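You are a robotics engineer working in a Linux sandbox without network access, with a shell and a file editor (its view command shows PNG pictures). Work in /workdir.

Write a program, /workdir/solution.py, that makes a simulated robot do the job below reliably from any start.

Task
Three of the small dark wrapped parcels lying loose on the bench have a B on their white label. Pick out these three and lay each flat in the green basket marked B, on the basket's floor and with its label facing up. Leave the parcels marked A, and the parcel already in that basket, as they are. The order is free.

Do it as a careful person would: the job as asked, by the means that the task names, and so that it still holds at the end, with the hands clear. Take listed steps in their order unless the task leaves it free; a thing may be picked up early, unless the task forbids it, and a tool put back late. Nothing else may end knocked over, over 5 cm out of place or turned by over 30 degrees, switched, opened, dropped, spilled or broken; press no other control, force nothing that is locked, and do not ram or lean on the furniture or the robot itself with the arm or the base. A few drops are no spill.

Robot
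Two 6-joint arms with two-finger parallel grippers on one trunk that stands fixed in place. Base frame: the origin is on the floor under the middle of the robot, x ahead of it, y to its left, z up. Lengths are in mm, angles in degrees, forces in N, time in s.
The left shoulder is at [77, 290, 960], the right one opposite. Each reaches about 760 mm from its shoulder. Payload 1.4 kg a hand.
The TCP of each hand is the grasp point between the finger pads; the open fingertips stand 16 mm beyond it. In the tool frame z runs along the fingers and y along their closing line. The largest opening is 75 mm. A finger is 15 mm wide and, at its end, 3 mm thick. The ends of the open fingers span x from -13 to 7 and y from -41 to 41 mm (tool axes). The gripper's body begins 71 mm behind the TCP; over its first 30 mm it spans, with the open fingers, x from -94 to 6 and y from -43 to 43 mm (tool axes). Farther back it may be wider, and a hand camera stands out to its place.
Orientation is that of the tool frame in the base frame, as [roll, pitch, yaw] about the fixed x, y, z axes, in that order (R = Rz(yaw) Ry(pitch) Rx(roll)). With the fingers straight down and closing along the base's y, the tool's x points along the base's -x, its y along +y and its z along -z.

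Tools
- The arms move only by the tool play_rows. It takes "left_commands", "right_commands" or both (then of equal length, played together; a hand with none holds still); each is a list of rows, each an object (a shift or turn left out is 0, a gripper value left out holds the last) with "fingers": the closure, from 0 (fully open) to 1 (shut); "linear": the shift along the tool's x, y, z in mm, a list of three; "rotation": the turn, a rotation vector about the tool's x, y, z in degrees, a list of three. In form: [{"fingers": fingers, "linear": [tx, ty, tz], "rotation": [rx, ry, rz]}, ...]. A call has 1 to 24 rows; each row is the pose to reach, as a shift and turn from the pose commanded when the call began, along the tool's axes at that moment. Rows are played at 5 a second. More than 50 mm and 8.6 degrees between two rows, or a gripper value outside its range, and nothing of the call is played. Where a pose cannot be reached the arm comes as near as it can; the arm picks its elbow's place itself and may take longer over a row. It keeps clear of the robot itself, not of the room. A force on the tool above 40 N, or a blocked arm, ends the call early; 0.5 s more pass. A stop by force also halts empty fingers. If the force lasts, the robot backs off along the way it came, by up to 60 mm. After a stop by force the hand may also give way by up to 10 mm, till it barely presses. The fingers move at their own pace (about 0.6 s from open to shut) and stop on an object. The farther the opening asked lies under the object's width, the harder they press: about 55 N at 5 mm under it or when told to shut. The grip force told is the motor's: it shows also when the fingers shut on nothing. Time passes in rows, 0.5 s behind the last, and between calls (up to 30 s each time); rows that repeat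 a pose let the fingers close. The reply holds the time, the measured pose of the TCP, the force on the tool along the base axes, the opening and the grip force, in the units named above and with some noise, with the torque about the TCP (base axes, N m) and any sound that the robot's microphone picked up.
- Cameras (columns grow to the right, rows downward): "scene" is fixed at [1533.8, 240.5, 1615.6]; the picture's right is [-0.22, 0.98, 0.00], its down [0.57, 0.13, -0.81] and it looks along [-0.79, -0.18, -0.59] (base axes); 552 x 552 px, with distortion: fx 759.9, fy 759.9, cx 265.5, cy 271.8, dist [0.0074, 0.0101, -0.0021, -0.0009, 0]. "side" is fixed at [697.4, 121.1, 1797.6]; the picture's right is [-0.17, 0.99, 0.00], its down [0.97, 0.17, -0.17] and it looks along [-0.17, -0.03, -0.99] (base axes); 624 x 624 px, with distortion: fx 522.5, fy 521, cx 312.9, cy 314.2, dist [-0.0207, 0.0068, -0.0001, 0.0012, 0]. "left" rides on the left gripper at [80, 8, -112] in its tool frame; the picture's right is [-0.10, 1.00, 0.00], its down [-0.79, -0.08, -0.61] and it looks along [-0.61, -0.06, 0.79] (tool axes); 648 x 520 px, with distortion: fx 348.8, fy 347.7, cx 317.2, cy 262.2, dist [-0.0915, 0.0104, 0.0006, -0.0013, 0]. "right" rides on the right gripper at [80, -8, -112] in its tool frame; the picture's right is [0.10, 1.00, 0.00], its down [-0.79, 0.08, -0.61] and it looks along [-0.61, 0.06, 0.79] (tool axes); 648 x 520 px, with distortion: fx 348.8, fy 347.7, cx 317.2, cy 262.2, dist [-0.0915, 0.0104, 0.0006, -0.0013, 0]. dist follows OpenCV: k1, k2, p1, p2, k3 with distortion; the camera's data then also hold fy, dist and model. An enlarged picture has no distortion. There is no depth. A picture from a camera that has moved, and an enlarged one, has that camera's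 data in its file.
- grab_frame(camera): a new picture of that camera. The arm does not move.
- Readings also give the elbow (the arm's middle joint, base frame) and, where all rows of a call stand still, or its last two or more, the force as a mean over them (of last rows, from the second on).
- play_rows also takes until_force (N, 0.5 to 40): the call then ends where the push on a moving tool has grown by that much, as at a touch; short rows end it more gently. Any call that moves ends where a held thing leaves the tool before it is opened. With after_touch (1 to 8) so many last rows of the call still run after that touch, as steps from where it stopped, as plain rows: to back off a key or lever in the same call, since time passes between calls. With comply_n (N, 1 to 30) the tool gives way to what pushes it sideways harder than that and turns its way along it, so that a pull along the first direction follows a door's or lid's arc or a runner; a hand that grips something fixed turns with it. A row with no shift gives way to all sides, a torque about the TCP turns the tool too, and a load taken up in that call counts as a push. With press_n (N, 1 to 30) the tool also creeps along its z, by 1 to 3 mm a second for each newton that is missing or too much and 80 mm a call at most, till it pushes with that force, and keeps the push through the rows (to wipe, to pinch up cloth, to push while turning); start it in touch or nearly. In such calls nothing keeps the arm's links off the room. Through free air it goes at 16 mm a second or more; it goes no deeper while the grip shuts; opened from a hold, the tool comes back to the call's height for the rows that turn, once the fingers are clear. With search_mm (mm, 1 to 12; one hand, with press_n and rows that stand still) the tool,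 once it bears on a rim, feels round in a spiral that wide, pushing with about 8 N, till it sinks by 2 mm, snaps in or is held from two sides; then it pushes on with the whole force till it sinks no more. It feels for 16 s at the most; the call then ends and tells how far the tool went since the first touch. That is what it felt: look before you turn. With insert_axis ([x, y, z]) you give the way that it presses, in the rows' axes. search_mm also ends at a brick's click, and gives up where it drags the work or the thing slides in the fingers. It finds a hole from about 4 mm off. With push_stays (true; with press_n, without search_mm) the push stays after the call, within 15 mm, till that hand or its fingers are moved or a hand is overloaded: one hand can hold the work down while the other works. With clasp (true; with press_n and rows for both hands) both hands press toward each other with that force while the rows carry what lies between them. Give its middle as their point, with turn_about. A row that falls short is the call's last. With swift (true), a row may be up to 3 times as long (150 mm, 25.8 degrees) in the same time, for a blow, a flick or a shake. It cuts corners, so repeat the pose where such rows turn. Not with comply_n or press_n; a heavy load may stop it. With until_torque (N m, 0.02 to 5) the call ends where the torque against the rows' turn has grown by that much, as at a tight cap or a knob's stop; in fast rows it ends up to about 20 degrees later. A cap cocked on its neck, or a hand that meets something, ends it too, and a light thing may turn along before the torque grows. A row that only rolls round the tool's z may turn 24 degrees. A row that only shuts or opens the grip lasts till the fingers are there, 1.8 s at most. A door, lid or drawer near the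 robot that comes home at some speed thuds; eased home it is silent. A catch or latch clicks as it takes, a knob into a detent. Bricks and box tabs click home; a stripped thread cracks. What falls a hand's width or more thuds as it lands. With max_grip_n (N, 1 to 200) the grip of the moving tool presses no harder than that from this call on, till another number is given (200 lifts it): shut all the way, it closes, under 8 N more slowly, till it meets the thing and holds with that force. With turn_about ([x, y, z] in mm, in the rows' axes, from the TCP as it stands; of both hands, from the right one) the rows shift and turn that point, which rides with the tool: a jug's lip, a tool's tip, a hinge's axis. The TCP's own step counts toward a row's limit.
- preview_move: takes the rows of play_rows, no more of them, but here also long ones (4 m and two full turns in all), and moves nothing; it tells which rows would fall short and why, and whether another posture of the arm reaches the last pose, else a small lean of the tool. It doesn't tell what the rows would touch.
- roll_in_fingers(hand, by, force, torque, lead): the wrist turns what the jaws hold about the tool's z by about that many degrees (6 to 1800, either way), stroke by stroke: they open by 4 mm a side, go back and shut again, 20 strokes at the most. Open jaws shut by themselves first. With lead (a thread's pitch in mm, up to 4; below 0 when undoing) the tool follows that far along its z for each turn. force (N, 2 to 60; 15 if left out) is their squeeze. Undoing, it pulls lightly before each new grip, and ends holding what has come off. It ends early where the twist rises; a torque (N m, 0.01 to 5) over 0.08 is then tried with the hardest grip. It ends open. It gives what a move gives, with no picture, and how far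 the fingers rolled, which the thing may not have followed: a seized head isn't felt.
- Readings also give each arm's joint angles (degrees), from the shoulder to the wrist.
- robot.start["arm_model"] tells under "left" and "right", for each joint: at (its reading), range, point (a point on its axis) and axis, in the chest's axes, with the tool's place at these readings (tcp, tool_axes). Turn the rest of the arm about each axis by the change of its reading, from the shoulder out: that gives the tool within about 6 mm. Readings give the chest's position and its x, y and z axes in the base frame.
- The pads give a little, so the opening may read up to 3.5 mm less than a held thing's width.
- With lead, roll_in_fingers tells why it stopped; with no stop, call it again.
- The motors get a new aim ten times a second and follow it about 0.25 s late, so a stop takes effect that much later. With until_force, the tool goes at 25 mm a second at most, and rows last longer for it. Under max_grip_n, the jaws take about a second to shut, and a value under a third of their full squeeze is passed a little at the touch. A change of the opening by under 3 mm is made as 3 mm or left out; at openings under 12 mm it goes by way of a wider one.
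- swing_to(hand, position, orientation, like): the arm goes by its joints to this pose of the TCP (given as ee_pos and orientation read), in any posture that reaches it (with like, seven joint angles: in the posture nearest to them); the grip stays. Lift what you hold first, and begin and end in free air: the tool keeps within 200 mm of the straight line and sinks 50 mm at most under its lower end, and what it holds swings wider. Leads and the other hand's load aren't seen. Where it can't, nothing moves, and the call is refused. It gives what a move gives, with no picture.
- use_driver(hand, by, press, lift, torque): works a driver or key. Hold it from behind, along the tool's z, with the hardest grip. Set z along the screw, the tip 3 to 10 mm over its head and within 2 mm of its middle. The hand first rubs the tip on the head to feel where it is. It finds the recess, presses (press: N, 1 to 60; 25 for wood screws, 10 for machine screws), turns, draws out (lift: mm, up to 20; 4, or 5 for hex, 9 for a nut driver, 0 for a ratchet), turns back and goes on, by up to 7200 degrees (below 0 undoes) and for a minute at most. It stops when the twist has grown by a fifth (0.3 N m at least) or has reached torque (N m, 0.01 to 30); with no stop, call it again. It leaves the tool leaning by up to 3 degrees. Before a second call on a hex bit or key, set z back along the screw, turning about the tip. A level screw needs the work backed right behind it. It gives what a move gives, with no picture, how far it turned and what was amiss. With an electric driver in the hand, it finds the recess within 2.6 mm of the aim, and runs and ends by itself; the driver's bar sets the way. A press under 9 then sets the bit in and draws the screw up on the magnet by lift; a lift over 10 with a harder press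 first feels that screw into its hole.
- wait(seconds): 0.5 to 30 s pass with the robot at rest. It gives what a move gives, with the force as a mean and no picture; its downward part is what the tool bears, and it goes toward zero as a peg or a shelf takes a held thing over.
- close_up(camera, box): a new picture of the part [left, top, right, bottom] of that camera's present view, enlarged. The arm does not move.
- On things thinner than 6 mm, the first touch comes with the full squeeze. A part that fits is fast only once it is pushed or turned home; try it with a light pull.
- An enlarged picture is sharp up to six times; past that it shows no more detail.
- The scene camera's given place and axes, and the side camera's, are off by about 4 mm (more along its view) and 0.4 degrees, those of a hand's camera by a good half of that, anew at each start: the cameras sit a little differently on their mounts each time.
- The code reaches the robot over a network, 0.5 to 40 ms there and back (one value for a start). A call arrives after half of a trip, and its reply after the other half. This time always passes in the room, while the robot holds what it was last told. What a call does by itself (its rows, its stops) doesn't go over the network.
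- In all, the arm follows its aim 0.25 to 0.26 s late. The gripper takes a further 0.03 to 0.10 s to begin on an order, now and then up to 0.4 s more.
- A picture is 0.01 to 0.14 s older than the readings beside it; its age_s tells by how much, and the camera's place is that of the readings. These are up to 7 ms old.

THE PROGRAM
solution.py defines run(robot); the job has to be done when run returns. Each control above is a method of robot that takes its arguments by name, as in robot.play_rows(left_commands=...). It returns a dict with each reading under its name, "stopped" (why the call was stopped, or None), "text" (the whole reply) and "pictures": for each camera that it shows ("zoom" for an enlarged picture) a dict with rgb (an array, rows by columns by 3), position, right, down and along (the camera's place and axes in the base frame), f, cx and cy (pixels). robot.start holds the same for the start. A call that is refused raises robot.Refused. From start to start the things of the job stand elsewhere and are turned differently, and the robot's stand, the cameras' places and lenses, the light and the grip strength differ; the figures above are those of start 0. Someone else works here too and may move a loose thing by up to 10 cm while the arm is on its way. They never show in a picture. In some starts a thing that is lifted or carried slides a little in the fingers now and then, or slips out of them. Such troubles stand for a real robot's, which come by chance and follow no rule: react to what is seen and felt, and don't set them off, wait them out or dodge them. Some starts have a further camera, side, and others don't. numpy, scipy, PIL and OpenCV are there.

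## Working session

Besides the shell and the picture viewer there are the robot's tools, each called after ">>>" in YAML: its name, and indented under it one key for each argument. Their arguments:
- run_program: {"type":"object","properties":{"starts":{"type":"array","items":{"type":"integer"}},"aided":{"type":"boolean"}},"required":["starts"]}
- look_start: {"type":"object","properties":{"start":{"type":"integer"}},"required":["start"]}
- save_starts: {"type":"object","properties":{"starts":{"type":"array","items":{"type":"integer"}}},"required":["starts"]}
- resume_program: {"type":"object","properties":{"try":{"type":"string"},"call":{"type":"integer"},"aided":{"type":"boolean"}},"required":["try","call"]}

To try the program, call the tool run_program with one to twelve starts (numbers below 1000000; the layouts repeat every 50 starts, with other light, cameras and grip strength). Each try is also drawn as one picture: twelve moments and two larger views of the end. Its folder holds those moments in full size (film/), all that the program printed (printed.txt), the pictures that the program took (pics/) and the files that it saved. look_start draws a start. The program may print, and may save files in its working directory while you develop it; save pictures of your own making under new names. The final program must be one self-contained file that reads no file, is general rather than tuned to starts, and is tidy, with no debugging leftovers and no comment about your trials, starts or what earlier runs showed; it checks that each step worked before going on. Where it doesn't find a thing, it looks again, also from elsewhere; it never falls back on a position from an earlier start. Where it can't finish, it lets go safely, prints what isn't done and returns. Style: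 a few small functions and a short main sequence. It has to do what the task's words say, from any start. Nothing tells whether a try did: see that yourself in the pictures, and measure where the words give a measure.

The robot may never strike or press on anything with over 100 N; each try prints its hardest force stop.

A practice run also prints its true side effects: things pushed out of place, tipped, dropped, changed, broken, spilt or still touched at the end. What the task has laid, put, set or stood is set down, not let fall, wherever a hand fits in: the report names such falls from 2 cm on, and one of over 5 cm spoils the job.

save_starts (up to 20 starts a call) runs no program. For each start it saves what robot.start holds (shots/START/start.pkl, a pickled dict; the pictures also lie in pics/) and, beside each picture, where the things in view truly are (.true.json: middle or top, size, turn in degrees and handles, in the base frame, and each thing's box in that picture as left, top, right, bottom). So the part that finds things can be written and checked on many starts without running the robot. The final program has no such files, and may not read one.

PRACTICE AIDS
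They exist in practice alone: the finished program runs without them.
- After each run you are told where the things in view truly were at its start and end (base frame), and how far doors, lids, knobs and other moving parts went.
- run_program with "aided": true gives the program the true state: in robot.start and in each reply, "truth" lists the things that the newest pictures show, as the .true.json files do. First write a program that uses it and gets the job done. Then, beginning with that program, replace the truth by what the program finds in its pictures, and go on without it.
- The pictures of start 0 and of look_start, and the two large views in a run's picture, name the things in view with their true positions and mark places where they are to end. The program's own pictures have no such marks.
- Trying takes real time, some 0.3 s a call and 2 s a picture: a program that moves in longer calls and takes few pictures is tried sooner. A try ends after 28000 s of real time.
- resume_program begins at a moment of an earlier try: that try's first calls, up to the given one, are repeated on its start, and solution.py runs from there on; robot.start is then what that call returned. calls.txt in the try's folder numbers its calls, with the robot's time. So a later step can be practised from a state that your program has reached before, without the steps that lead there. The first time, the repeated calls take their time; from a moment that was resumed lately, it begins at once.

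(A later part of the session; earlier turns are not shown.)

```bash
cd /workdir && wc -l src/*.py && cat src/a_geometry.py
```

```text
  214 src/a_geometry.py
  318 src/b_vision.py
  222 src/c_plan.py
  500 src/d_main.py
 1254 total
"""Lay the three loose parcels marked B flat, label up, into the green basket marked B.

Lengths are in mm and angles in degrees, in the robot's base frame. A pose is a point and a
rotation matrix; the geometry takes whole arrays of poses at once.
"""
from contextlib import suppress
from dataclasses import dataclass, replace
from itertools import combinations, product

import cv2
import numpy as np
from scipy.ndimage import map_coordinates
from scipy.optimize import least_squares
from scipy.spatial.transform import Rotation

WANTED = 3                      # parcels to be put into the basket
BENCH, FLOOR, RIM = 750, 754, 847   # heights of the bench, the basket's floor and its rim
FRONT = 215                     # how far before the basket's middle a parcel can lie on the bench
CARRY = 920                     # height of the TCP from which all it holds clears the rim
GRIP_FORCE = 22                 # N, gentle enough for a light carton
OPENING = 75                    # the fingers' widest
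RELEASE = 10                    # how much wider than a parcel they open to let it go
TIGHT = 4                       # a grip that costs more is not tried
SLIDE_PRESS = 32                # how far under a parcel's top the fingers aim to draw it, 600 mm out
SPLAY = 0.45                    # the share of that by which the soft arm then gives way outward
ROUNDS = 24                     # steps of the job, failed ones included, before it is given up
GREEN = 0.13                    # how much greener than red and blue the basket is at least
CLOSE = 2000                    # pixels that a label fills when it is seen from close by
LEANS = range(-15, 41, 5)       # of the fingers on a parcel
FLIP = (48, -65)                # their leans as they take and let go a parcel to topple it end over end
TIP = 50                        # their roll that lets a parcel fall off its side
# Where the hands look for parcels, from the basket's middle.
SIGHTS = np.array([(x, side * y, 0) for x, y in ((0, 1), (70, 1), (-90, 1), (-100, 270), (80, 270))
                   for side in (1, -1)])

# Parcel formats: length, width and height, and the label's length and width.
LOOSE_FORMATS = [((78, 44, 23), (52.5, 33.2)), ((86, 57, 33), (52, 34.3)), ((109, 50, 42), (60.8, 31.1))]
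RESIDENT_FORMAT = ((131, 71, 48), (66, 35))     # the parcel that lies in the basket already
# Level sections of the basket's outside: height, half length, half width, corner radius.
SECTIONS = np.vstack([np.linspace((750.5, 143.3, 105.1, 18), (830, 157.9, 119.5, 18), 12),
                      [(830.5, 170.5, 134.5, 32.5), (838.7, 169.1, 133.1, 31.1),
                       (843.5, 165.1, 129.1, 27.1), (845, 170, 46, 3), (850, 165, 46, 3)]])

SHOULDER = {'left': np.array([60., 300, 960]), 'right': np.array([60., -300, 960])}
UPPER_ARM, FOREARM, WRIST, SHOULDER_OFFSET = 264, 252.3, 74, 20
TCP_FROM_WRIST = np.array([44.3, 0, 166.3])
JOINT_RANGE = np.array([(-110, -25, 14, -86, -80, -114), (110, 115, 145, 86, 80, 114)])
PAD = np.array([-6., 0, 5])     # middle of the grip in the tool frame
UP = np.array([0., 0, 1])


class Setback(Exception):
    """A step did not work; the hand is safe and the bench has to be looked at again."""


# ---------------------------------------------------------------- geometry

def unit(vectors):
    return vectors / (np.linalg.norm(vectors, axis=-1, keepdims=True) + 1e-12)


def distance(a, b):
    return np.linalg.norm(a - b, axis=-1)


def inverse(R):
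    return np.swapaxes(R, -1, -2)


def apply(R, vectors):
    return (R @ np.asarray(vectors, float)[..., None])[..., 0]


def spin(axis, angle):
    """Rotation about the x, y or z axis (0, 1, 2)."""
    i, j = (axis + 1) % 3, (axis + 2) % 3
    R = np.zeros(np.shape(angle) + (3, 3))
    R[..., axis, axis] = 1
    R[..., i, i] = R[..., j, j] = np.cos(np.radians(angle))
    R[..., j, i] = np.sin(np.radians(angle))
    R[..., i, j] = -R[..., j, i]
    return R


def turn(vector):
    return Rotation.from_rotvec(vector, degrees=True).as_matrix()


def turn_vector(R):
    return Rotation.from_matrix(R).as_rotvec(degrees=True)


def bearing(vectors):
    return np.degrees(np.arctan2(vectors[..., 1], vectors[..., 0]))


def tool(yaw, lean=0, roll=0):
    """Fingers down, then leant forward along yaw and rolled to the left of it."""
    return spin(2, yaw) @ spin(0, roll) @ spin(1, 180 - lean)


def between(start, end, fraction):
    """The pose at that fraction of the straight way from one pose to another."""
    return (start[0] + fraction * (end[0] - start[0]),
            turn(fraction * turn_vector(end[1] @ inverse(start[1]))) @ start[1])


def chain(corners, step):
    """Points about a step apart along a line through the corners."""
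    corners = np.array(corners, float)
    return np.vstack([np.linspace(a, b, int(distance(a, b) / step) + 1, endpoint=False)
                      for a, b in zip(corners, corners[1:])] + [corners[-1:]])


def corner_gap(a, b):
    """Signed distance from the region a < 0 and b < 0."""
    return np.sqrt(np.maximum(a, 0) ** 2 + np.maximum(b, 0) ** 2) + np.minimum(np.maximum(a, b), 0)


def rounded_gap(points, half_length, half_width, radius):
    """Signed distance, seen from above, from a rectangle with round corners."""
    return corner_gap(np.abs(points[..., 0]) - half_length + radius,
                      np.abs(points[..., 1]) - half_width + radius) - radius


@dataclass(eq=False)
class Basket:
    p: np.ndarray               # its middle, at height 0
    R: np.ndarray

    def gap(self, points):
        """Signed distance of points from its walls."""
        local = (points - self.p) @ self.R
        inside = np.minimum(local[..., 2] - FLOOR, 85) / 6 - rounded_gap(local, 140, 103.5, 16)
        outside = rounded_gap(local, 171, 134.5, 32)
        return corner_gap(np.maximum(inside, outside), local[..., 2] - RIM)

    def holds(self, points, margin=0):
        return rounded_gap((points - self.p) @ self.R, 155, 119, 25) < margin


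@dataclass(eq=False)
class Parcel:
    p: np.ndarray               # middle of its top, with the label
    R: np.ndarray               # x along it, z out of the label
    size: tuple
    label: tuple = None
    state: str = 'loose'        # then 'released' and 'settled'; or 'tumbled', 'resident' or 'other'
    letter: str = 'B'
    pixels: float = 0           # size of its label in the best picture so far

    def gap(self, points):
        local = (points - self.p[..., None, :]) @ self.R
        return corner_gap(rounded_gap(local, self.size[0] / 2, self.size[1] / 2, 6), local[..., 2])

    def outline(self):
        """The corners of its top, and points round and along its bottom."""
        length, width, height = self.size
        top = np.array([(1, 1, 0), (-1, 1, 0), (-1, -1, 0), (1, -1, 0), (1, 1, 0)])
        top = top * (length / 2 - 1, width / 2 - 1, 0)
        bottom = np.vstack([chain(top, 30)[1:], np.outer((-0.25, 0, 0.25), (length, 0, 0))])
        points = np.vstack([top[:4], bottom - height * UP])
        return self.p[..., None, :] + points @ inverse(self.R)

    def tilt(self):
        return np.degrees(np.arccos(min(self.R[2, 2], 1)))

    def flat(self):
        return self.tilt() < 9

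    def carried(self, p, R):
        """This parcel, given in the tool frame, when the tool is at the pose."""
        return replace(self, p=p + apply(R, self.p), R=R @ self.R)


def pose_of(side, joints):
    """The tool's pose for six joint angles; the elbow is straight at 0."""
    swing, shoulder, elbow, wrist, roll, twist = np.moveaxis(joints, -1, 0)
    arm = SHOULDER_OFFSET * np.array([1., 0, 0])
    pitch = 0
    for joint, length in ((shoulder, UPPER_ARM), (elbow, FOREARM), (wrist, WRIST)):
        pitch = pitch + joint
        arm = arm + length * spin(1, pitch)[..., 2]
    R = spin(2, swing) @ spin(1, pitch) @ spin(0, roll) @ spin(2, twist)
    return SHOULDER[side] + apply(spin(2, swing), arm) + R @ TCP_FROM_WRIST, R


def joints_of(side, p, R):
    """The joint angles for a pose; the elbow's comes out below 0 where it is out of reach."""
    wrist = p - R @ TCP_FROM_WRIST - SHOULDER[side]
    M = spin(2, -bearing(wrist)) @ R
    pitch = np.arctan2(M[..., 0, 2], M[..., 2, 2]) % (2 * np.pi)
    out = np.hypot(wrist[..., 0], wrist[..., 1]) - SHOULDER_OFFSET - WRIST * np.sin(pitch)
    up = wrist[..., 2] - WRIST * np.cos(pitch)
    cosine = (out ** 2 + up ** 2 - UPPER_ARM ** 2 - FOREARM ** 2) / (2 * UPPER_ARM * FOREARM)
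    elbow = np.arccos(np.clip(cosine, -1, 1)) - np.maximum(cosine - 1, 0)
    shoulder = np.arctan2(out, up) - np.arctan2(FOREARM * np.sin(elbow),
                                                UPPER_ARM + FOREARM * np.cos(elbow))
    return np.degrees(np.stack([np.radians(bearing(wrist)), shoulder, elbow, pitch - shoulder - elbow,
                                -np.arcsin(M[..., 1, 2]), np.arctan2(M[..., 1, 0], M[..., 1, 1])], -1))


def hand_points(opening):
    """Points on the fingers, body and camera in the tool frame, and the radius round each."""
    finger = np.vstack([chain([(-12, 3, 16), (-62, 23, -42), (-93, 27, -54), (5, 27, -54), (5, 3, 16)], 17),
                        [(5, 27, -66), (5, 0, 16), (-12, 0, 16), (5, 0, -4), (-26, 0, -4)]])
    body = chain([(-94, 14, -72), (-94, 43, -72), (6, 43, -72), (6, 14, -72)], 30)
    half = np.vstack([finger, body]) + np.multiply.outer(
        np.asarray(opening) / 2, [(0, 1, 0)] * len(finger) + [(0, 0, 0)] * len(body))
    camera = np.linspace((6, 0, -119), (86, 0, -119), 6) + 0 * half[..., :1, :]
    points = np.concatenate([half, half * (1, -1, 1), camera], -2)
    return points, np.r_[np.zeros(2 * half.shape[-2]), 9, 9, 9, 9, 11, 17]
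```

```bash
cd /workdir && cat src/b_vision.py
```

```text
# ---------------------------------------------------------------- pictures

class View:
    """A picture without its distortion, and the pose of its camera."""

    def __init__(self, picture):
        self.K = np.array([(picture['f'], 0, picture['cx']),
                           (0, picture.get('fy', picture['f']), picture['cy']), (0, 0, 1)])
        self.p = np.array(picture['position'], float)
        self.R = np.column_stack([picture['right'], picture['down'], picture['along']])
        rgb = picture['rgb']
        if 'dist' in picture:
            rgb = cv2.undistort(rgb, self.K, np.array(picture['dist'], float))
        self.grey = cv2.cvtColor(rgb, cv2.COLOR_RGB2GRAY).astype(np.float32)
        red, green, blue = cv2.split(cv2.GaussianBlur(rgb, (0, 0), 0.8).astype(np.float32))
        self.green = (green - np.maximum(red, blue)) / (green + 12)
        self.fingers = []       # the outlines of those that stand in front of the camera

    def project(self, points):
        seen = (points - self.p) @ self.R @ self.K.T
        return seen[..., :2] / np.maximum(seen[..., 2:], 1)

    def rays(self, pixels):
        """Directions of pixels in the camera's axes."""
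        return np.insert(np.asarray(pixels, float), 2, 1, -1) @ np.linalg.inv(self.K).T

    def cast(self, pixels, point, normal=UP):
        """Where the pixels lie on a plane that faces the camera."""
        rays = self.rays(pixels) @ self.R.T
        return self.p + rays * (((point - self.p) @ normal) / np.minimum(rays @ normal, -1e-3))[..., None]

    def hull(self, points):
        """The polygon that covers these points in the picture."""
        return cv2.convexHull(np.int32(self.project(points).round()))


def sample(image, pixels):
    return map_coordinates(image, [pixels[..., 1], pixels[..., 0]], order=1, mode='nearest')


def green_blobs(view):
    mask = cv2.morphologyEx(np.uint8(view.green > GREEN), cv2.MORPH_OPEN, np.ones((3, 3), np.uint8))
    contours, _ = cv2.findContours(mask, cv2.RETR_EXTERNAL, cv2.CHAIN_APPROX_NONE)
    return [contour[:, 0].astype(float) for contour in contours if cv2.contourArea(contour) > 400]


def green_edge(view, blobs):
    """Pixels where the blobs stand out against the bench, and the outward direction at each."""
    pixels = np.vstack([blob[::4] for blob in blobs])
    along = np.vstack([(np.roll(blob, -3, 0) - np.roll(blob, 3, 0))[::4] for blob in blobs])
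    outward = unit(along[:, ::-1] * (-1, 1))
    hull = cv2.convexHull(np.float32(pixels))
    depth = np.array([cv2.pointPolygonTest(hull, pixel, True) for pixel in pixels])
    lit = np.median(view.grey[view.green > GREEN])
    clear = ((pixels > 5).all(1) & (pixels + 6 < view.grey.shape[::-1]).all(1) & (depth < 15)
             & (sample(view.grey, pixels + 4 * outward) > 0.9 * lit)
             & (sample(view.green, pixels + 9 * outward) < 0.1))
    return pixels[clear], outward[clear]


def fit_outline(view, edge, placed, mean, cov):
    """Refine an estimate so that the basket's outline falls on the green edge.

    placed(x) gives the camera's pose and the basket for the unknowns x. Returns their new mean
    and covariance, and how many edge pixels agree with them.
    """
    def gaps(x, pixels):
        p, R, basket = placed(x)
        rays = view.rays(pixels) @ R.T
        reach = (SECTIONS[:, 0] - p[2]) / np.minimum(rays[:, 2:], -0.02)
        points = (p - basket.p + rays[:, None] * reach[..., None]) @ basket.R
        return rounded_gap(points, *SECTIONS[:, 1:].T).min(1)

    def residuals(x):
        miss = gaps(x, pixels) / mm_per_pixel / tolerance
        return np.r_[0.3 * np.sign(miss) * np.sqrt(np.log1p(miss ** 2)), whiten @ (x - mean)]

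    pixels, outward = edge
    whiten, x = np.linalg.inv(np.linalg.cholesky(cov)), mean
    for tolerance in (25, 10, 4, 1.5):
        least = distance(placed(x)[0], placed(x)[2].p + RIM * UP) / view.K[0, 0] / 2
        mm_per_pixel = np.maximum(np.abs(gaps(x, pixels + outward) - gaps(x, pixels)), least)
        fit = least_squares(residuals, x, max_nfev=25)
        x = fit.x
    agree = np.sum(np.abs(gaps(x, pixels) / mm_per_pixel) < 2)
    return x, np.linalg.inv(fit.jac.T @ fit.jac), agree


def find_basket(view, known, error):
    """The green basket nearest to the robot in a fixed camera's view, and that camera's error.

    The first picture of a camera is made to agree with a known basket; later ones keep the
    camera's error and show whether the basket has moved. Returns None on failure.
    """
    def placed(x):
        return view.p + x[3:6], turn(x[6:]) @ view.R, Basket(np.r_[x[:2], 0], spin(2, x[2]))

    def middle(blob):
        return view.cast((blob.min(0) + blob.max(0)) / 2, (BENCH + RIM) / 2 * UP)

    doubts = (40, 0.1, 0.005) if error is not None else (0.1 if known else 40, 7, 0.3)
    cov, error = np.diag(np.repeat(doubts, 3) ** 2), np.zeros(6) if error is None else error
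    for blob in sorted(green_blobs(view), key=lambda blob: np.linalg.norm(middle(blob))):
        edge = green_edge(view, [blob])
        guesses = ([(*known.p[:2], bearing(known.R[:, 0]))] if known
                   else [(*middle(blob)[:2], yaw) for yaw in (0, 60, -60)])
        if len(edge[0]) > 60 and (not known or distance(middle(blob)[:2], known.p[:2]) < 180):
            x, _, agree = max((fit_outline(view, edge, placed, np.r_[guess, error], cov)
                               for guess in guesses), key=lambda fit: fit[2])
            if agree > 0.5 * len(edge[0]):
                return placed(x)[2], x[3:]
    return None


def sharpen(grey, quad):
    """Move the sides of a bright quadrangle onto its edges; also tells how clear those are."""
    middle = quad.mean(0)
    white = np.percentile(sample(grey, np.linspace(middle, quad, 26)[5:21:3]), 65)
    lines, clear = [], []
    for a, b in zip(quad, np.roll(quad, -1, 0)):
        outward = unit((b - a)[::-1] * (1, -1))
        outward *= np.sign(outward @ (a - middle))
        across = np.linspace(-1, 1, 25) * (2.5 + 0.03 * distance(a, b))
        side = np.linspace(a, b, 26)[2:-2]
        profiles = sample(grey, side[:, None] + across[:, None] * outward)
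        paper = profiles[:, :6].max(1)
        step = (profiles[:, -8:].min(1) < 0.62 * paper) & (paper > 0.6 * white)
        if step.sum() < 5:
            return quad, 0
        drop = -np.diff(profiles)
        drop = np.maximum(drop - 0.5 * np.abs(drop.max(1, keepdims=True)), 1e-9)
        edge = side + (drop @ (across[1:] + across[:-1]) / 2 / drop.sum(1))[:, None] * outward
        dx, dy, x, y = cv2.fitLine(np.float32(edge[step]), cv2.DIST_HUBER, 0.4, 0.01, 0.01).ravel()
        lines.append(np.array([dy, -dx, dx * y - dy * x], float))
        clear.append(np.mean(step & (np.abs(edge @ lines[-1][:2] + lines[-1][2]) < across[-1] / 4)))
    corners = np.cross(np.roll(lines, 1, 0), lines)
    return corners[:, :2] / (corners[:, 2:] + 1e-12), (min(clear) + np.mean(clear)) / 2


def find_labels(view):
    """The corners of all bright quadrangles that stand on something darker."""
    smooth, found = cv2.GaussianBlur(view.grey, (0, 0), 0.6), []
    for level in np.geomspace(55, 215, 14):
        contours, _ = cv2.findContours(np.uint8(smooth > level), cv2.RETR_LIST, cv2.CHAIN_APPROX_SIMPLE)
        for contour in contours:
            hull = cv2.convexHull(contour)
            area, filled = cv2.contourArea(hull), cv2.contourArea(contour)
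            if len(hull) < 4 or not 200 < area < 0.2 * smooth.size or filled < 0.65 * area:
                continue
            quad = np.float32(cv2.approxPolyN(hull, 4).reshape(-1, 2))
            if len(quad) == 4 and area > 0.88 * cv2.contourArea(quad):
                quad, clear = sharpen(view.grey, quad.astype(float))
                quad, clear = sharpen(view.grey, quad) if clear > 0.3 else (quad, 0)
                if clear > 0.55:
                    found.append((clear, quad))
    labels = []
    for _, quad in sorted(found, key=lambda entry: -entry[0]):
        if all(cv2.pointPolygonTest(np.float32(other), quad.mean(0), False) < 0 for other in labels):
            labels.append(quad)
    return labels


def lay_out(view, quad, point, normal=UP):
    """A label's corners, counterclockwise from the start of a long side, in pixels and on a plane."""
    corners = view.cast(quad, point, normal)
    sides = np.roll(corners, -1, 0) - corners
    order = np.arange(4) if np.cross(sides[0], sides[1]) @ normal > 0 else np.array([1, 0, 3, 2])
    if distance(sides[0], sides[2]) < distance(sides[1], sides[3]):
        order = np.roll(order, 1)
    return quad[order], corners[order]


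def letter_templates(strokes, widths):
    """A letter's pen strokes, drawn in many sizes, widths and turns."""
    templates = []
    for size, width, quarter, slant in product((15, 18, 21, 24), widths, range(4), (-8, 0, 8)):
        shape = spin(2, 90 * quarter + slant)[:2, :2] * (size * width, size) * 4
        lines = [np.int32((np.array(stroke) / 10 - 0.5) @ shape.T + 72) for stroke in strokes]
        drawn = cv2.polylines(np.zeros((144, 144), np.float32), lines, False, 1, 3)
        templates.append(cv2.GaussianBlur(drawn, (0, 0), 4)[2::4, 2::4].copy())
    return templates


LETTERS = {'A': letter_templates([[(0, 10), (5, 0), (10, 10)], [(1, 6), (9, 6)]], (0.6, 0.75, 0.9)),
           'B': letter_templates([[(1, 0), (1, 10)],
                                  [(0, 0), (6, 0), (8.5, 1.5), (7.5, 3.5), (3.5, 4.7), (8.5, 5.8),
                                   (10, 7.8), (7, 9.7), (0, 10)]], (0.45, 0.57, 0.7))}


def read_letter(view, quad):
    """'A' or 'B' for a label's corners as lay_out orders them, or None."""
    upright = np.float32([(-2, 70), (108, 70), (108, -2), (-2, -2)])
    warp = cv2.getPerspectiveTransform(np.float32(quad), upright)
    patch = cv2.warpPerspective(view.grey, warp, (106, 68))
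    paper = cv2.morphologyEx(patch, cv2.MORPH_CLOSE, np.ones((11, 11), np.uint8))
    ink = cv2.resize(1 - patch / (paper + 1), None, fx=0.5, fy=0.5, interpolation=cv2.INTER_AREA)
    ink = cv2.GaussianBlur(np.pad(np.maximum(ink - np.median(ink), 0), 8), (0, 0), 0.8)
    match = {letter: max(cv2.matchTemplate(ink, each, cv2.TM_CCOEFF_NORMED).max() for each in templates)
             for letter, templates in LETTERS.items()}
    best = max(match, key=match.get)
    return best if match[best] > max(0.72, min(match.values()) + 0.05) else None


def fit_label(view, quad, size, label, point, normal=UP, height_doubt=4, tilt_doubt=6):
    """The parcel whose label has these corners and lies about in the given plane, and the misfit."""
    def parcel(x):
        return Parcel(corners.mean(0) + R @ x[:3], R @ turn(x[3:]), size, label)

    def residuals(x):
        found = parcel(x)
        miss = view.project(found.p + model @ found.R.T) - quad
        return np.r_[miss.ravel() / 0.6, x[2] / height_doubt, x[3:5] / tilt_doubt]

    quad, corners = lay_out(view, quad, point, normal)
    along = unit(corners[1] + corners[2] - corners[0] - corners[3])
    R = np.column_stack([along, np.cross(normal, along), normal])
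    model = np.array([(-1, -1, 0), (1, -1, 0), (1, 1, 0), (-1, 1, 0)]) * (*label, 0) / 2
    fit = least_squares(residuals, np.zeros(6), max_nfev=30)
    return parcel(fit.x), np.sqrt(2 * fit.cost)


def rings(parcel, size, margins):
    """Points along rectangles on a parcel's top, each by a margin wider all round than the size."""
    square = chain([(-1, -1, 0), (1, -1, 0), (1, 1, 0), (-1, 1, 0), (-1, -1, 0)], 0.22)[:-1]
    points = np.array([square * (size[0] / 2 + margin, size[1] / 2 + margin, 0) for margin in margins])
    return parcel.p[:, None, None] + points @ inverse(parcel.R)[:, None]


def locate(view, expected, leeway):
    """A known parcel as its label's edges show it, or None.

    The leeway is how far it may be from the expected pose, along and about its own axes.
    """
    def parcel(x):
        return replace(expected, p=expected.p + x[..., :3] @ expected.R.T, R=expected.R @ turn(x[..., 3:]))

    def contrast(x):
        points = rings(parcel(x), expected.label, (-0.7, -2, -4, 0.7, 2, 4))
        bright = sample(brightness, view.project(points))
        return np.tanh((bright[:, :3] - bright[:, 3:]) / 0.6).mean((1, 2))

    brightness, leeway = np.log(cv2.GaussianBlur(view.grey, (0, 0), 0.7) + 5), np.array(leeway, float)
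    x = minimise(lambda x: 0.03 * np.sum((x / leeway) ** 2, 1) - contrast(x), -leeway, leeway, (5, 5))
    grazing = unit(view.p - expected.p) @ expected.R[:, 2] < 0.33
    return None if grazing or contrast(x[None])[0] < 0.45 else parcel(x)


def find_body(view, lost, basket, things):
    """The parcel as it lies near where it was lost with no label on top, by its dark outline; or None."""
    def parcel(x, height):
        middle = lost.p * (1, 1, 0) + x * (1, 1, 0) + (BENCH + height) * UP
        return replace(lost, p=middle, R=spin(2, x[..., 2]), state='tumbled')

    def match(x, size):
        top, around = np.split(rings(parcel(x, size[2] - 3), size, (-4, -7, 0, 3)), 2, 1)
        down = (size[2] - 8) * UP * (np.sum((around - top) * (view.p - around), -1, keepdims=True) > 0)
        pixels = view.project(np.array([top, top - down, around - down]))
        top, side, around = map_coordinates(light, [pixels[..., 1], pixels[..., 0]], order=0, cval=np.nan)
        edge = np.nan_to_num(np.tanh(2 * (around - side)) - 0.5 * (top > np.log(0.55)))
        sides, middle = edge.mean(1).reshape(len(x), 4, -1).mean(2), parcel(x, 0).p
        amid_others = np.any([thing.gap(middle) < 50 for thing in things if thing.letter == 'A'], 0)
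        unlikely = amid_others | (middle[:, 0] < basket.p[0] - FRONT) | (unit(view.p - middle)[:, 2] < 0.6)
        return (2 * sides.mean(1) + sides.min(1)) / 3 - unlikely

    hidden = np.zeros(view.grey.shape, np.uint8)
    for outline in view.fingers + [thing.outline() for thing in things]:
        if (outline.mean(0) - view.p) @ view.R[:, 2] > 80:
            cv2.fillConvexPoly(hidden, view.hull(outline), 1)
    light = np.log((cv2.GaussianBlur(view.grey, (0, 0), 1) + 5) / np.percentile(view.grey, 80))
    light += np.clip(4 * view.green, 0, 1)
    light[cv2.dilate(hidden, np.ones((9, 9), np.uint8)) > 0] = np.nan
    reach = np.array([130, 130, 90])
    fits = [(minimise(lambda x: -match(x, size), -reach, reach, (20, 20, 45)), size)
            for size in (lost.size, np.take(lost.size, (0, 2, 1)))]
    x, size = max(fits, key=lambda fit: match(fit[0][None], fit[1]))
    return parcel(x, lost.size[2]) if match(x[None], size) > 0.42 else None


def wrapper(view, quad, shade):
    """1 where the picture is darker than that share of the label's white, 0 where green, else -1."""
    white = np.median(sample(view.grey, np.linspace(quad, quad.mean(0), 5)[1:3]))
    return np.where(view.green > GREEN, 0., np.where(view.grey < shade * white, 1, -1))


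def identify(view, quad, formats, support):
    """The parcel with this label, in the format that best fits the label and the dark shape round it.

    Returns None if the label does not face up.
    """
    def score(parcel, misfit):
        mask = np.zeros(dark.shape, np.uint8)
        body = replace(parcel, size=np.subtract(parcel.size, (3, 3, 2))).outline()
        cv2.fillConvexPoly(mask, view.hull(body), 1)
        cv2.fillConvexPoly(mask, np.int32(quad.round()), 0)
        mm_per_pixel = (parcel.p - view.p) @ view.R[:, 2] / view.K[0, 0]
        return dark[mask > 0].sum() * mm_per_pixel ** 2 - 120 * misfit - 15 * parcel.tilt() ** 2

    dark = wrapper(view, quad, 0.36)
    fits = [fit_label(view, quad, size, label, (support + size[2] - 1) * UP) for size, label in formats]
    parcel, misfit = max(fits, key=lambda fit: score(*fit))
    facing = unit((view.p - parcel.p) * (1, 1, 0))
    upright = [fit_label(view, quad, size, label, parcel.p, facing, 30, 40) for size, label in formats]
    on_its_side = any(other.tilt() > 60 and less < misfit - 4 for other, less in upright)
    return parcel if misfit < 12 and parcel.tilt() < 45 and not on_its_side else None


def labels_on_wrappers(view):
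    """Each label of a likely size that has something dark round it, and its corners in the room."""
    for quad in find_labels(view):
        quad, corners = lay_out(view, quad, (BENCH + 35) * UP)
        sides = distance(corners, np.roll(corners, 1, 0))
        if sides.min() > 20 and sides.max() < 95:
            wider = corners + 4 * unit(corners - corners.mean(0))
            ring = view.project(chain([*wider, wider[0]], 5))
            if np.mean(sample(wrapper(view, quad, 0.45), ring) > 0) > 0.45:
                yield quad, corners
```

```bash
cd /workdir && cat src/c_plan.py
```

```text
# ---------------------------------------------------------------- planning

def risk(margin):
    """What it costs to leave only that margin, in mm or degrees."""
    return 10 * np.exp(-np.maximum(margin, 0) / 3) - 4 * np.minimum(margin, 0)


def within_reach(arm, p, R, most=28):
    """The pose, tilted away from the shoulder just as far as the arm needs to reach it."""
    radial = spin(2, bearing(p - SHOULDER[arm.side]))
    tilts = np.arange(0, most + 1, 4).reshape((-1,) + (1,) * (p.ndim - 1))
    options = radial @ spin(1, -tilts) @ inverse(radial) @ R
    best = np.argmax(np.minimum(arm.slack(p, options), 12) - tilts / 20, 0)
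    return p, np.take_along_axis(options, np.asarray(best)[None, ..., None, None], 0)[0]


def above(arm, p, R):
    """The pose at carrying height from which the fingers come down edgewise to this one."""
    way = UP - R[..., 2:, 1] * R[..., :, 1]
    return within_reach(arm, p + way * (CARRY - p[..., 2:]) / way[..., 2:], R)


def over(arm, pose, height):
    """The pose at that height on the way down to a pose."""
    top = above(arm, *pose)
    return between(pose, top, min(height / (top[0][2] - pose[0][2]), 1))


def swept(arm, pose, opening, load=None):
    """Points of the hand and its load on the way down to the poses, lowest first, their radii,
    and the least room that the joints have on that way."""
    points, radii = hand_points(opening)
    if load is not None:
        points = np.concatenate([np.broadcast_to(points, load.shape[:-2] + points.shape), load], -2)
        radii = np.r_[radii, np.zeros(load.shape[-2])]
    top = above(arm, *pose)
    way = [between(pose, top, fraction) for fraction in (0, 0.12, 0.26, 0.44, 0.65)]
    return (np.stack([p[:, None] + points @ inverse(R) for p, R in way]), radii,
            np.minimum(arm.slack(*pose), arm.slack(*top)))


def descent_cost(sweep, basket, things):
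    """The risk of touching anything, or of running out of reach, on such a way."""
    points, radii, slack = sweep
    gaps = [basket.gap(points)] + [thing.gap(points[:3]) for thing in things]
    return risk(np.min([(gap - radii).min((0, 2)) for gap in gaps], 0)) + risk(slack)


def improve(cost, x, low, high, rounds, share=1):
    """Random local search from each of the guesses x; returns them and their costs, best first.

    Each try changes that share of the unknowns.
    """
    rng = np.random.default_rng(0)
    costs = cost(x)
    for _ in range(rounds):
        spread = 0.15 * 0.04 ** rng.random((len(x), 1)) * (high - low) * (rng.random(x.shape) < share)
        trial = np.clip(x + spread * rng.normal(size=x.shape), low, high)
        trial_costs = cost(trial)
        x, costs = np.where((trial_costs < costs)[:, None], trial, x), np.minimum(costs, trial_costs)
    return x[np.argsort(costs)], np.sort(costs)


def good_guesses(cost, low, high, cell):
    """Good points of a box, drawn from different cells of its first axes, and their costs."""
    x = np.random.default_rng(0).uniform(low, high, (5000, len(low)))
    x = x[np.argsort(cost(x))]
    firsts = np.unique(x[:, :len(cell)] // cell, axis=0, return_index=True)[1]
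    x = x[np.sort(firsts)[:160]]
    stray = np.r_[np.divide(cell, 2), (high - low)[len(cell):]]
    return improve(cost, x, np.maximum(low, x - stray), np.minimum(high, x + stray), 25)


def minimise(cost, low, high, cell):
    """The best point that such a search finds in a box."""
    return improve(cost, good_guesses(cost, low, high, cell)[0][:40], low, high, 100, 0.6)[0][0]


@dataclass
class Grasp:
    cost: float
    pose: tuple
    opening: float
    lean: float
    pads: np.ndarray            # where the pads take hold, from the middle of the parcel's top


def plain_grasp(parcel):
    """The grip to reckon with for a parcel that first has to be drawn to a free place."""
    return Grasp(0, None, OPENING, 20, (13 - 0.7 * parcel.size[2]) * UP)


def plan_grasps(arm, parcel, basket, things, leans=LEANS, short=0):
    """For each lean, the best grip across the parcel's width, about so far short of its middle."""
    length, width, height = parcel.size
    lean, flip, roll, skew, offset, room = np.array(list(product(
        leans, (0, 180), range(-15, 16, 5), (-8, 0, 8), (-10, 0, 10), (6, 9, 13))), float).T
    opening = np.minimum(width + 2 * room, OPENING)
    too_low = np.maximum(3 - 0.3 * height + (opening / 2 + 3) * np.abs(np.sin(np.radians(roll))), 0)
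    pads = np.c_[offset - short, 0 * offset, 13 - 0.7 * height + too_low]
    frame = parcel.R @ spin(2, flip)
    R = frame @ tool(skew, lean, roll)
    p = parcel.p + apply(frame, pads) - R @ PAD
    cost = (((lean - 10) / 45) ** 2 + np.maximum(lean - 25, 0) / 10 + (roll / 16) ** 2 + (skew / 14) ** 2
            + (offset / 18) ** 2 + (too_low / 4) ** 2 + (OPENING - opening) / 80)
    near = arm.slack(p, R) > 0
    cost[~near] = 99
    if near.any():
        cost[near] += descent_cost(swept(arm, (p[near], R[near]), opening[near]), basket, [parcel, *things])
    best = [np.argmin(np.where(lean == each, cost, np.inf)) for each in leans]
    return [Grasp(cost[i], (p[i], R[i]), opening[i], lean[i], pads[i]) for i in best]


def in_hand(parcel, lean, pads):
    """The parcel in the tool frame, once the fingers have shut on it."""
    R = inverse(tool(0, lean))
    return replace(parcel, p=PAD - apply(R, pads), R=R)


def set_down(held, basket, slot):
    """For a slot (x, y in the basket; the tool's yaw, lean and roll): the tool's pose as the held
    parcel touches the floor, the parcel once it lies flat, and how far it sinks when let go."""
    R = tool(slot[..., 2], slot[..., 3], slot[..., 4])
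    parcel = held.carried(np.zeros(3), R)
    bottom = parcel.p - held.size[2] * parcel.R[..., 2]
    sink = bottom[..., 2] - parcel.outline()[..., 2].min(-1)
    spot = basket.p + slot[..., :2] @ basket.R[:, :2].T + FLOOR * UP
    flat = replace(held, p=spot + held.size[2] * UP, R=spin(2, bearing(parcel.R[..., 0])), state='released')
    return (spot + sink[..., None] * UP - bottom, R), flat, sink


def plan_layout(jobs, basket, things):
    """The grasp and slot for the first of the jobs (arm, parcel, grasps), such that the parcels of
    the others fit into the basket after it."""
    def evaluate(job, x, earlier=()):
        arm, parcel, grasps = job
        pick = np.minimum(x[:, 5] * len(grasps), len(grasps) - 1).astype(int)
        grasp_cost, lean, pads = (np.array([getattr(grasp, name) for grasp in grasps])[pick]
                                  for name in ('cost', 'lean', 'pads'))
        held = in_hand(parcel, lean, pads)
        pose, flat, sink = set_down(held, basket, x)
        sweep = swept(arm, pose, parcel.size[1] + RELEASE, held.outline())
        cost = grasp_cost + (sink / 9) ** 2 + descent_cost(sweep, basket, [*things, *earlier])
        return cost, flat, sweep[0][0], pick

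    def joint_cost(x):
        total, earlier = 0, []
        for job, slot in zip(jobs, np.split(x, len(jobs), 1)):
            cost, flat, _, _ = evaluate(job, slot, earlier)
            total, earlier = total + cost, earlier + [flat]
        return total

    low, high = np.array([(-115, -80, -130, -15, -20, 0), (115, 80, 130, 50, 20, 1)])
    options = [good_guesses(lambda x: evaluate(job, x)[0], low, high, (25, 25, 45))[0] for job in jobs]
    costs, flats, points, _ = zip(*map(evaluate, jobs, options))
    index = np.ix_(*(range(len(option)) for option in options))
    total = sum(cost[i] for cost, i in zip(costs, index))
    for a, b in combinations(range(len(jobs)), 2):
        total = total + risk(flats[a].gap(points[b][:, None]).min(-1) + 4)[index[b], index[a]]
    best = np.unravel_index(np.argsort(total, None)[:600:6], total.shape)
    x = np.hstack([option[i] for option, i in zip(options, best)])
    low, high = np.tile([low, high], len(jobs))
    for count in (100, 30):
        x, total = improve(joint_cost, x[:count], low, high, 80, 0.25)
    return jobs[0][2][evaluate(jobs[0], x[:1])[3][0]], x[0, :5], total[0]


def plan_lift(arm, start, held, basket, things):
    """Where to raise a load to: away from the bench's front edge, as far as there is room."""
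    hand, radii = hand_points(arm.width())
    points, radii = np.vstack([hand, held.outline()]), np.r_[radii, 0 * held.outline()[:, 0]]
    p, R = above(arm, *start)
    for inward, aside in product(np.arange(basket.p[0] - 80 - p[0], 0, -20), (0, 25, 50, 75)):
        goal = p + (inward, aside * arm.outward, 0), R
        way, axes = between(start, goal, np.linspace(0.2, 1, 7)[:, None])
        passed = way[:, None] + points @ inverse(axes)
        if min(arm.slack(*goal), *((thing.gap(passed) - radii).min() for thing in [basket, *things])) > 10:
            return goal
    return p, R


def plan_spot(arm, held, attitude, basket, things):
    """A slot on the free bench beside the basket, for a tool with the given lean and roll."""
    def slots(x):
        return np.c_[x, np.tile(attitude, (len(x), 1))]

    def cost(x):
        pose, flat, _ = set_down(held, basket, slots(x))
        room = np.min([thing.gap(flat.outline()).min(1) for thing in [basket, *things]], 0)
        return (descent_cost(swept(arm, pose, OPENING, held.outline()), basket, things) + risk(room / 5)
                + (x[:, 0] / 100) ** 2)

    low, high = np.sort(np.array([(-120, 220, -30), (0, 310, 130)]) * (1, arm.outward, arm.outward), 0)
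    return slots(minimise(cost, low, high, (30, 30, 45))[None])[0]


def plan_slide(arm, parcel, basket, things):
    """The pose of shut fingers on a parcel's top, and the shift to where it can be gripped."""
    def poses(x):
        shift, R = np.c_[x[:, :2], 0 * x[:, 0]], tool(*x[:, 2:].T)
        return shift, parcel.p - 0.3 * parcel.size[2] * unit(shift) - R @ (5, 0, 16), R

    def cost(x):
        shift, p, R = poses(x)
        total = np.linalg.norm(shift, axis=1) / 100 + (x[:, 3] / 50) ** 2 + (x[:, 4] / 40) ** 2
        for fraction in (0, 0.5, 1):
            total += descent_cost(swept(arm, (p + fraction * shift, R), 0), basket, things)
        for fraction in (0.35, 0.7, 1):
            moved = parcel.outline() + fraction * shift[:, None]
            gap = np.min([thing.gap(moved).min(1) for thing in [basket, *things]], 0)
            total += risk(gap / 2) / 2
        goal = parcel.p + shift
        too_far = distance(goal[:, :2], SHOULDER[arm.side][:2]) - 500
        too_near = basket.p[0] - 120 - goal[:, 0]       # the bench is only known to reach so far
        return (total + np.maximum(50 - gap, 0) / 5 + np.maximum(too_far, 0) / 30
                + np.maximum(too_near, 0) / 5 * (shift[:, 0] < 0))

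    low, high = np.array([(-160, -160, -130, 5, -35), (160, 160, 130, 55, 35)])
    shift, p, R = poses(minimise(cost, low, high, (40, 40, 45))[None])
    return (p[0], R[0]), shift[0]
```

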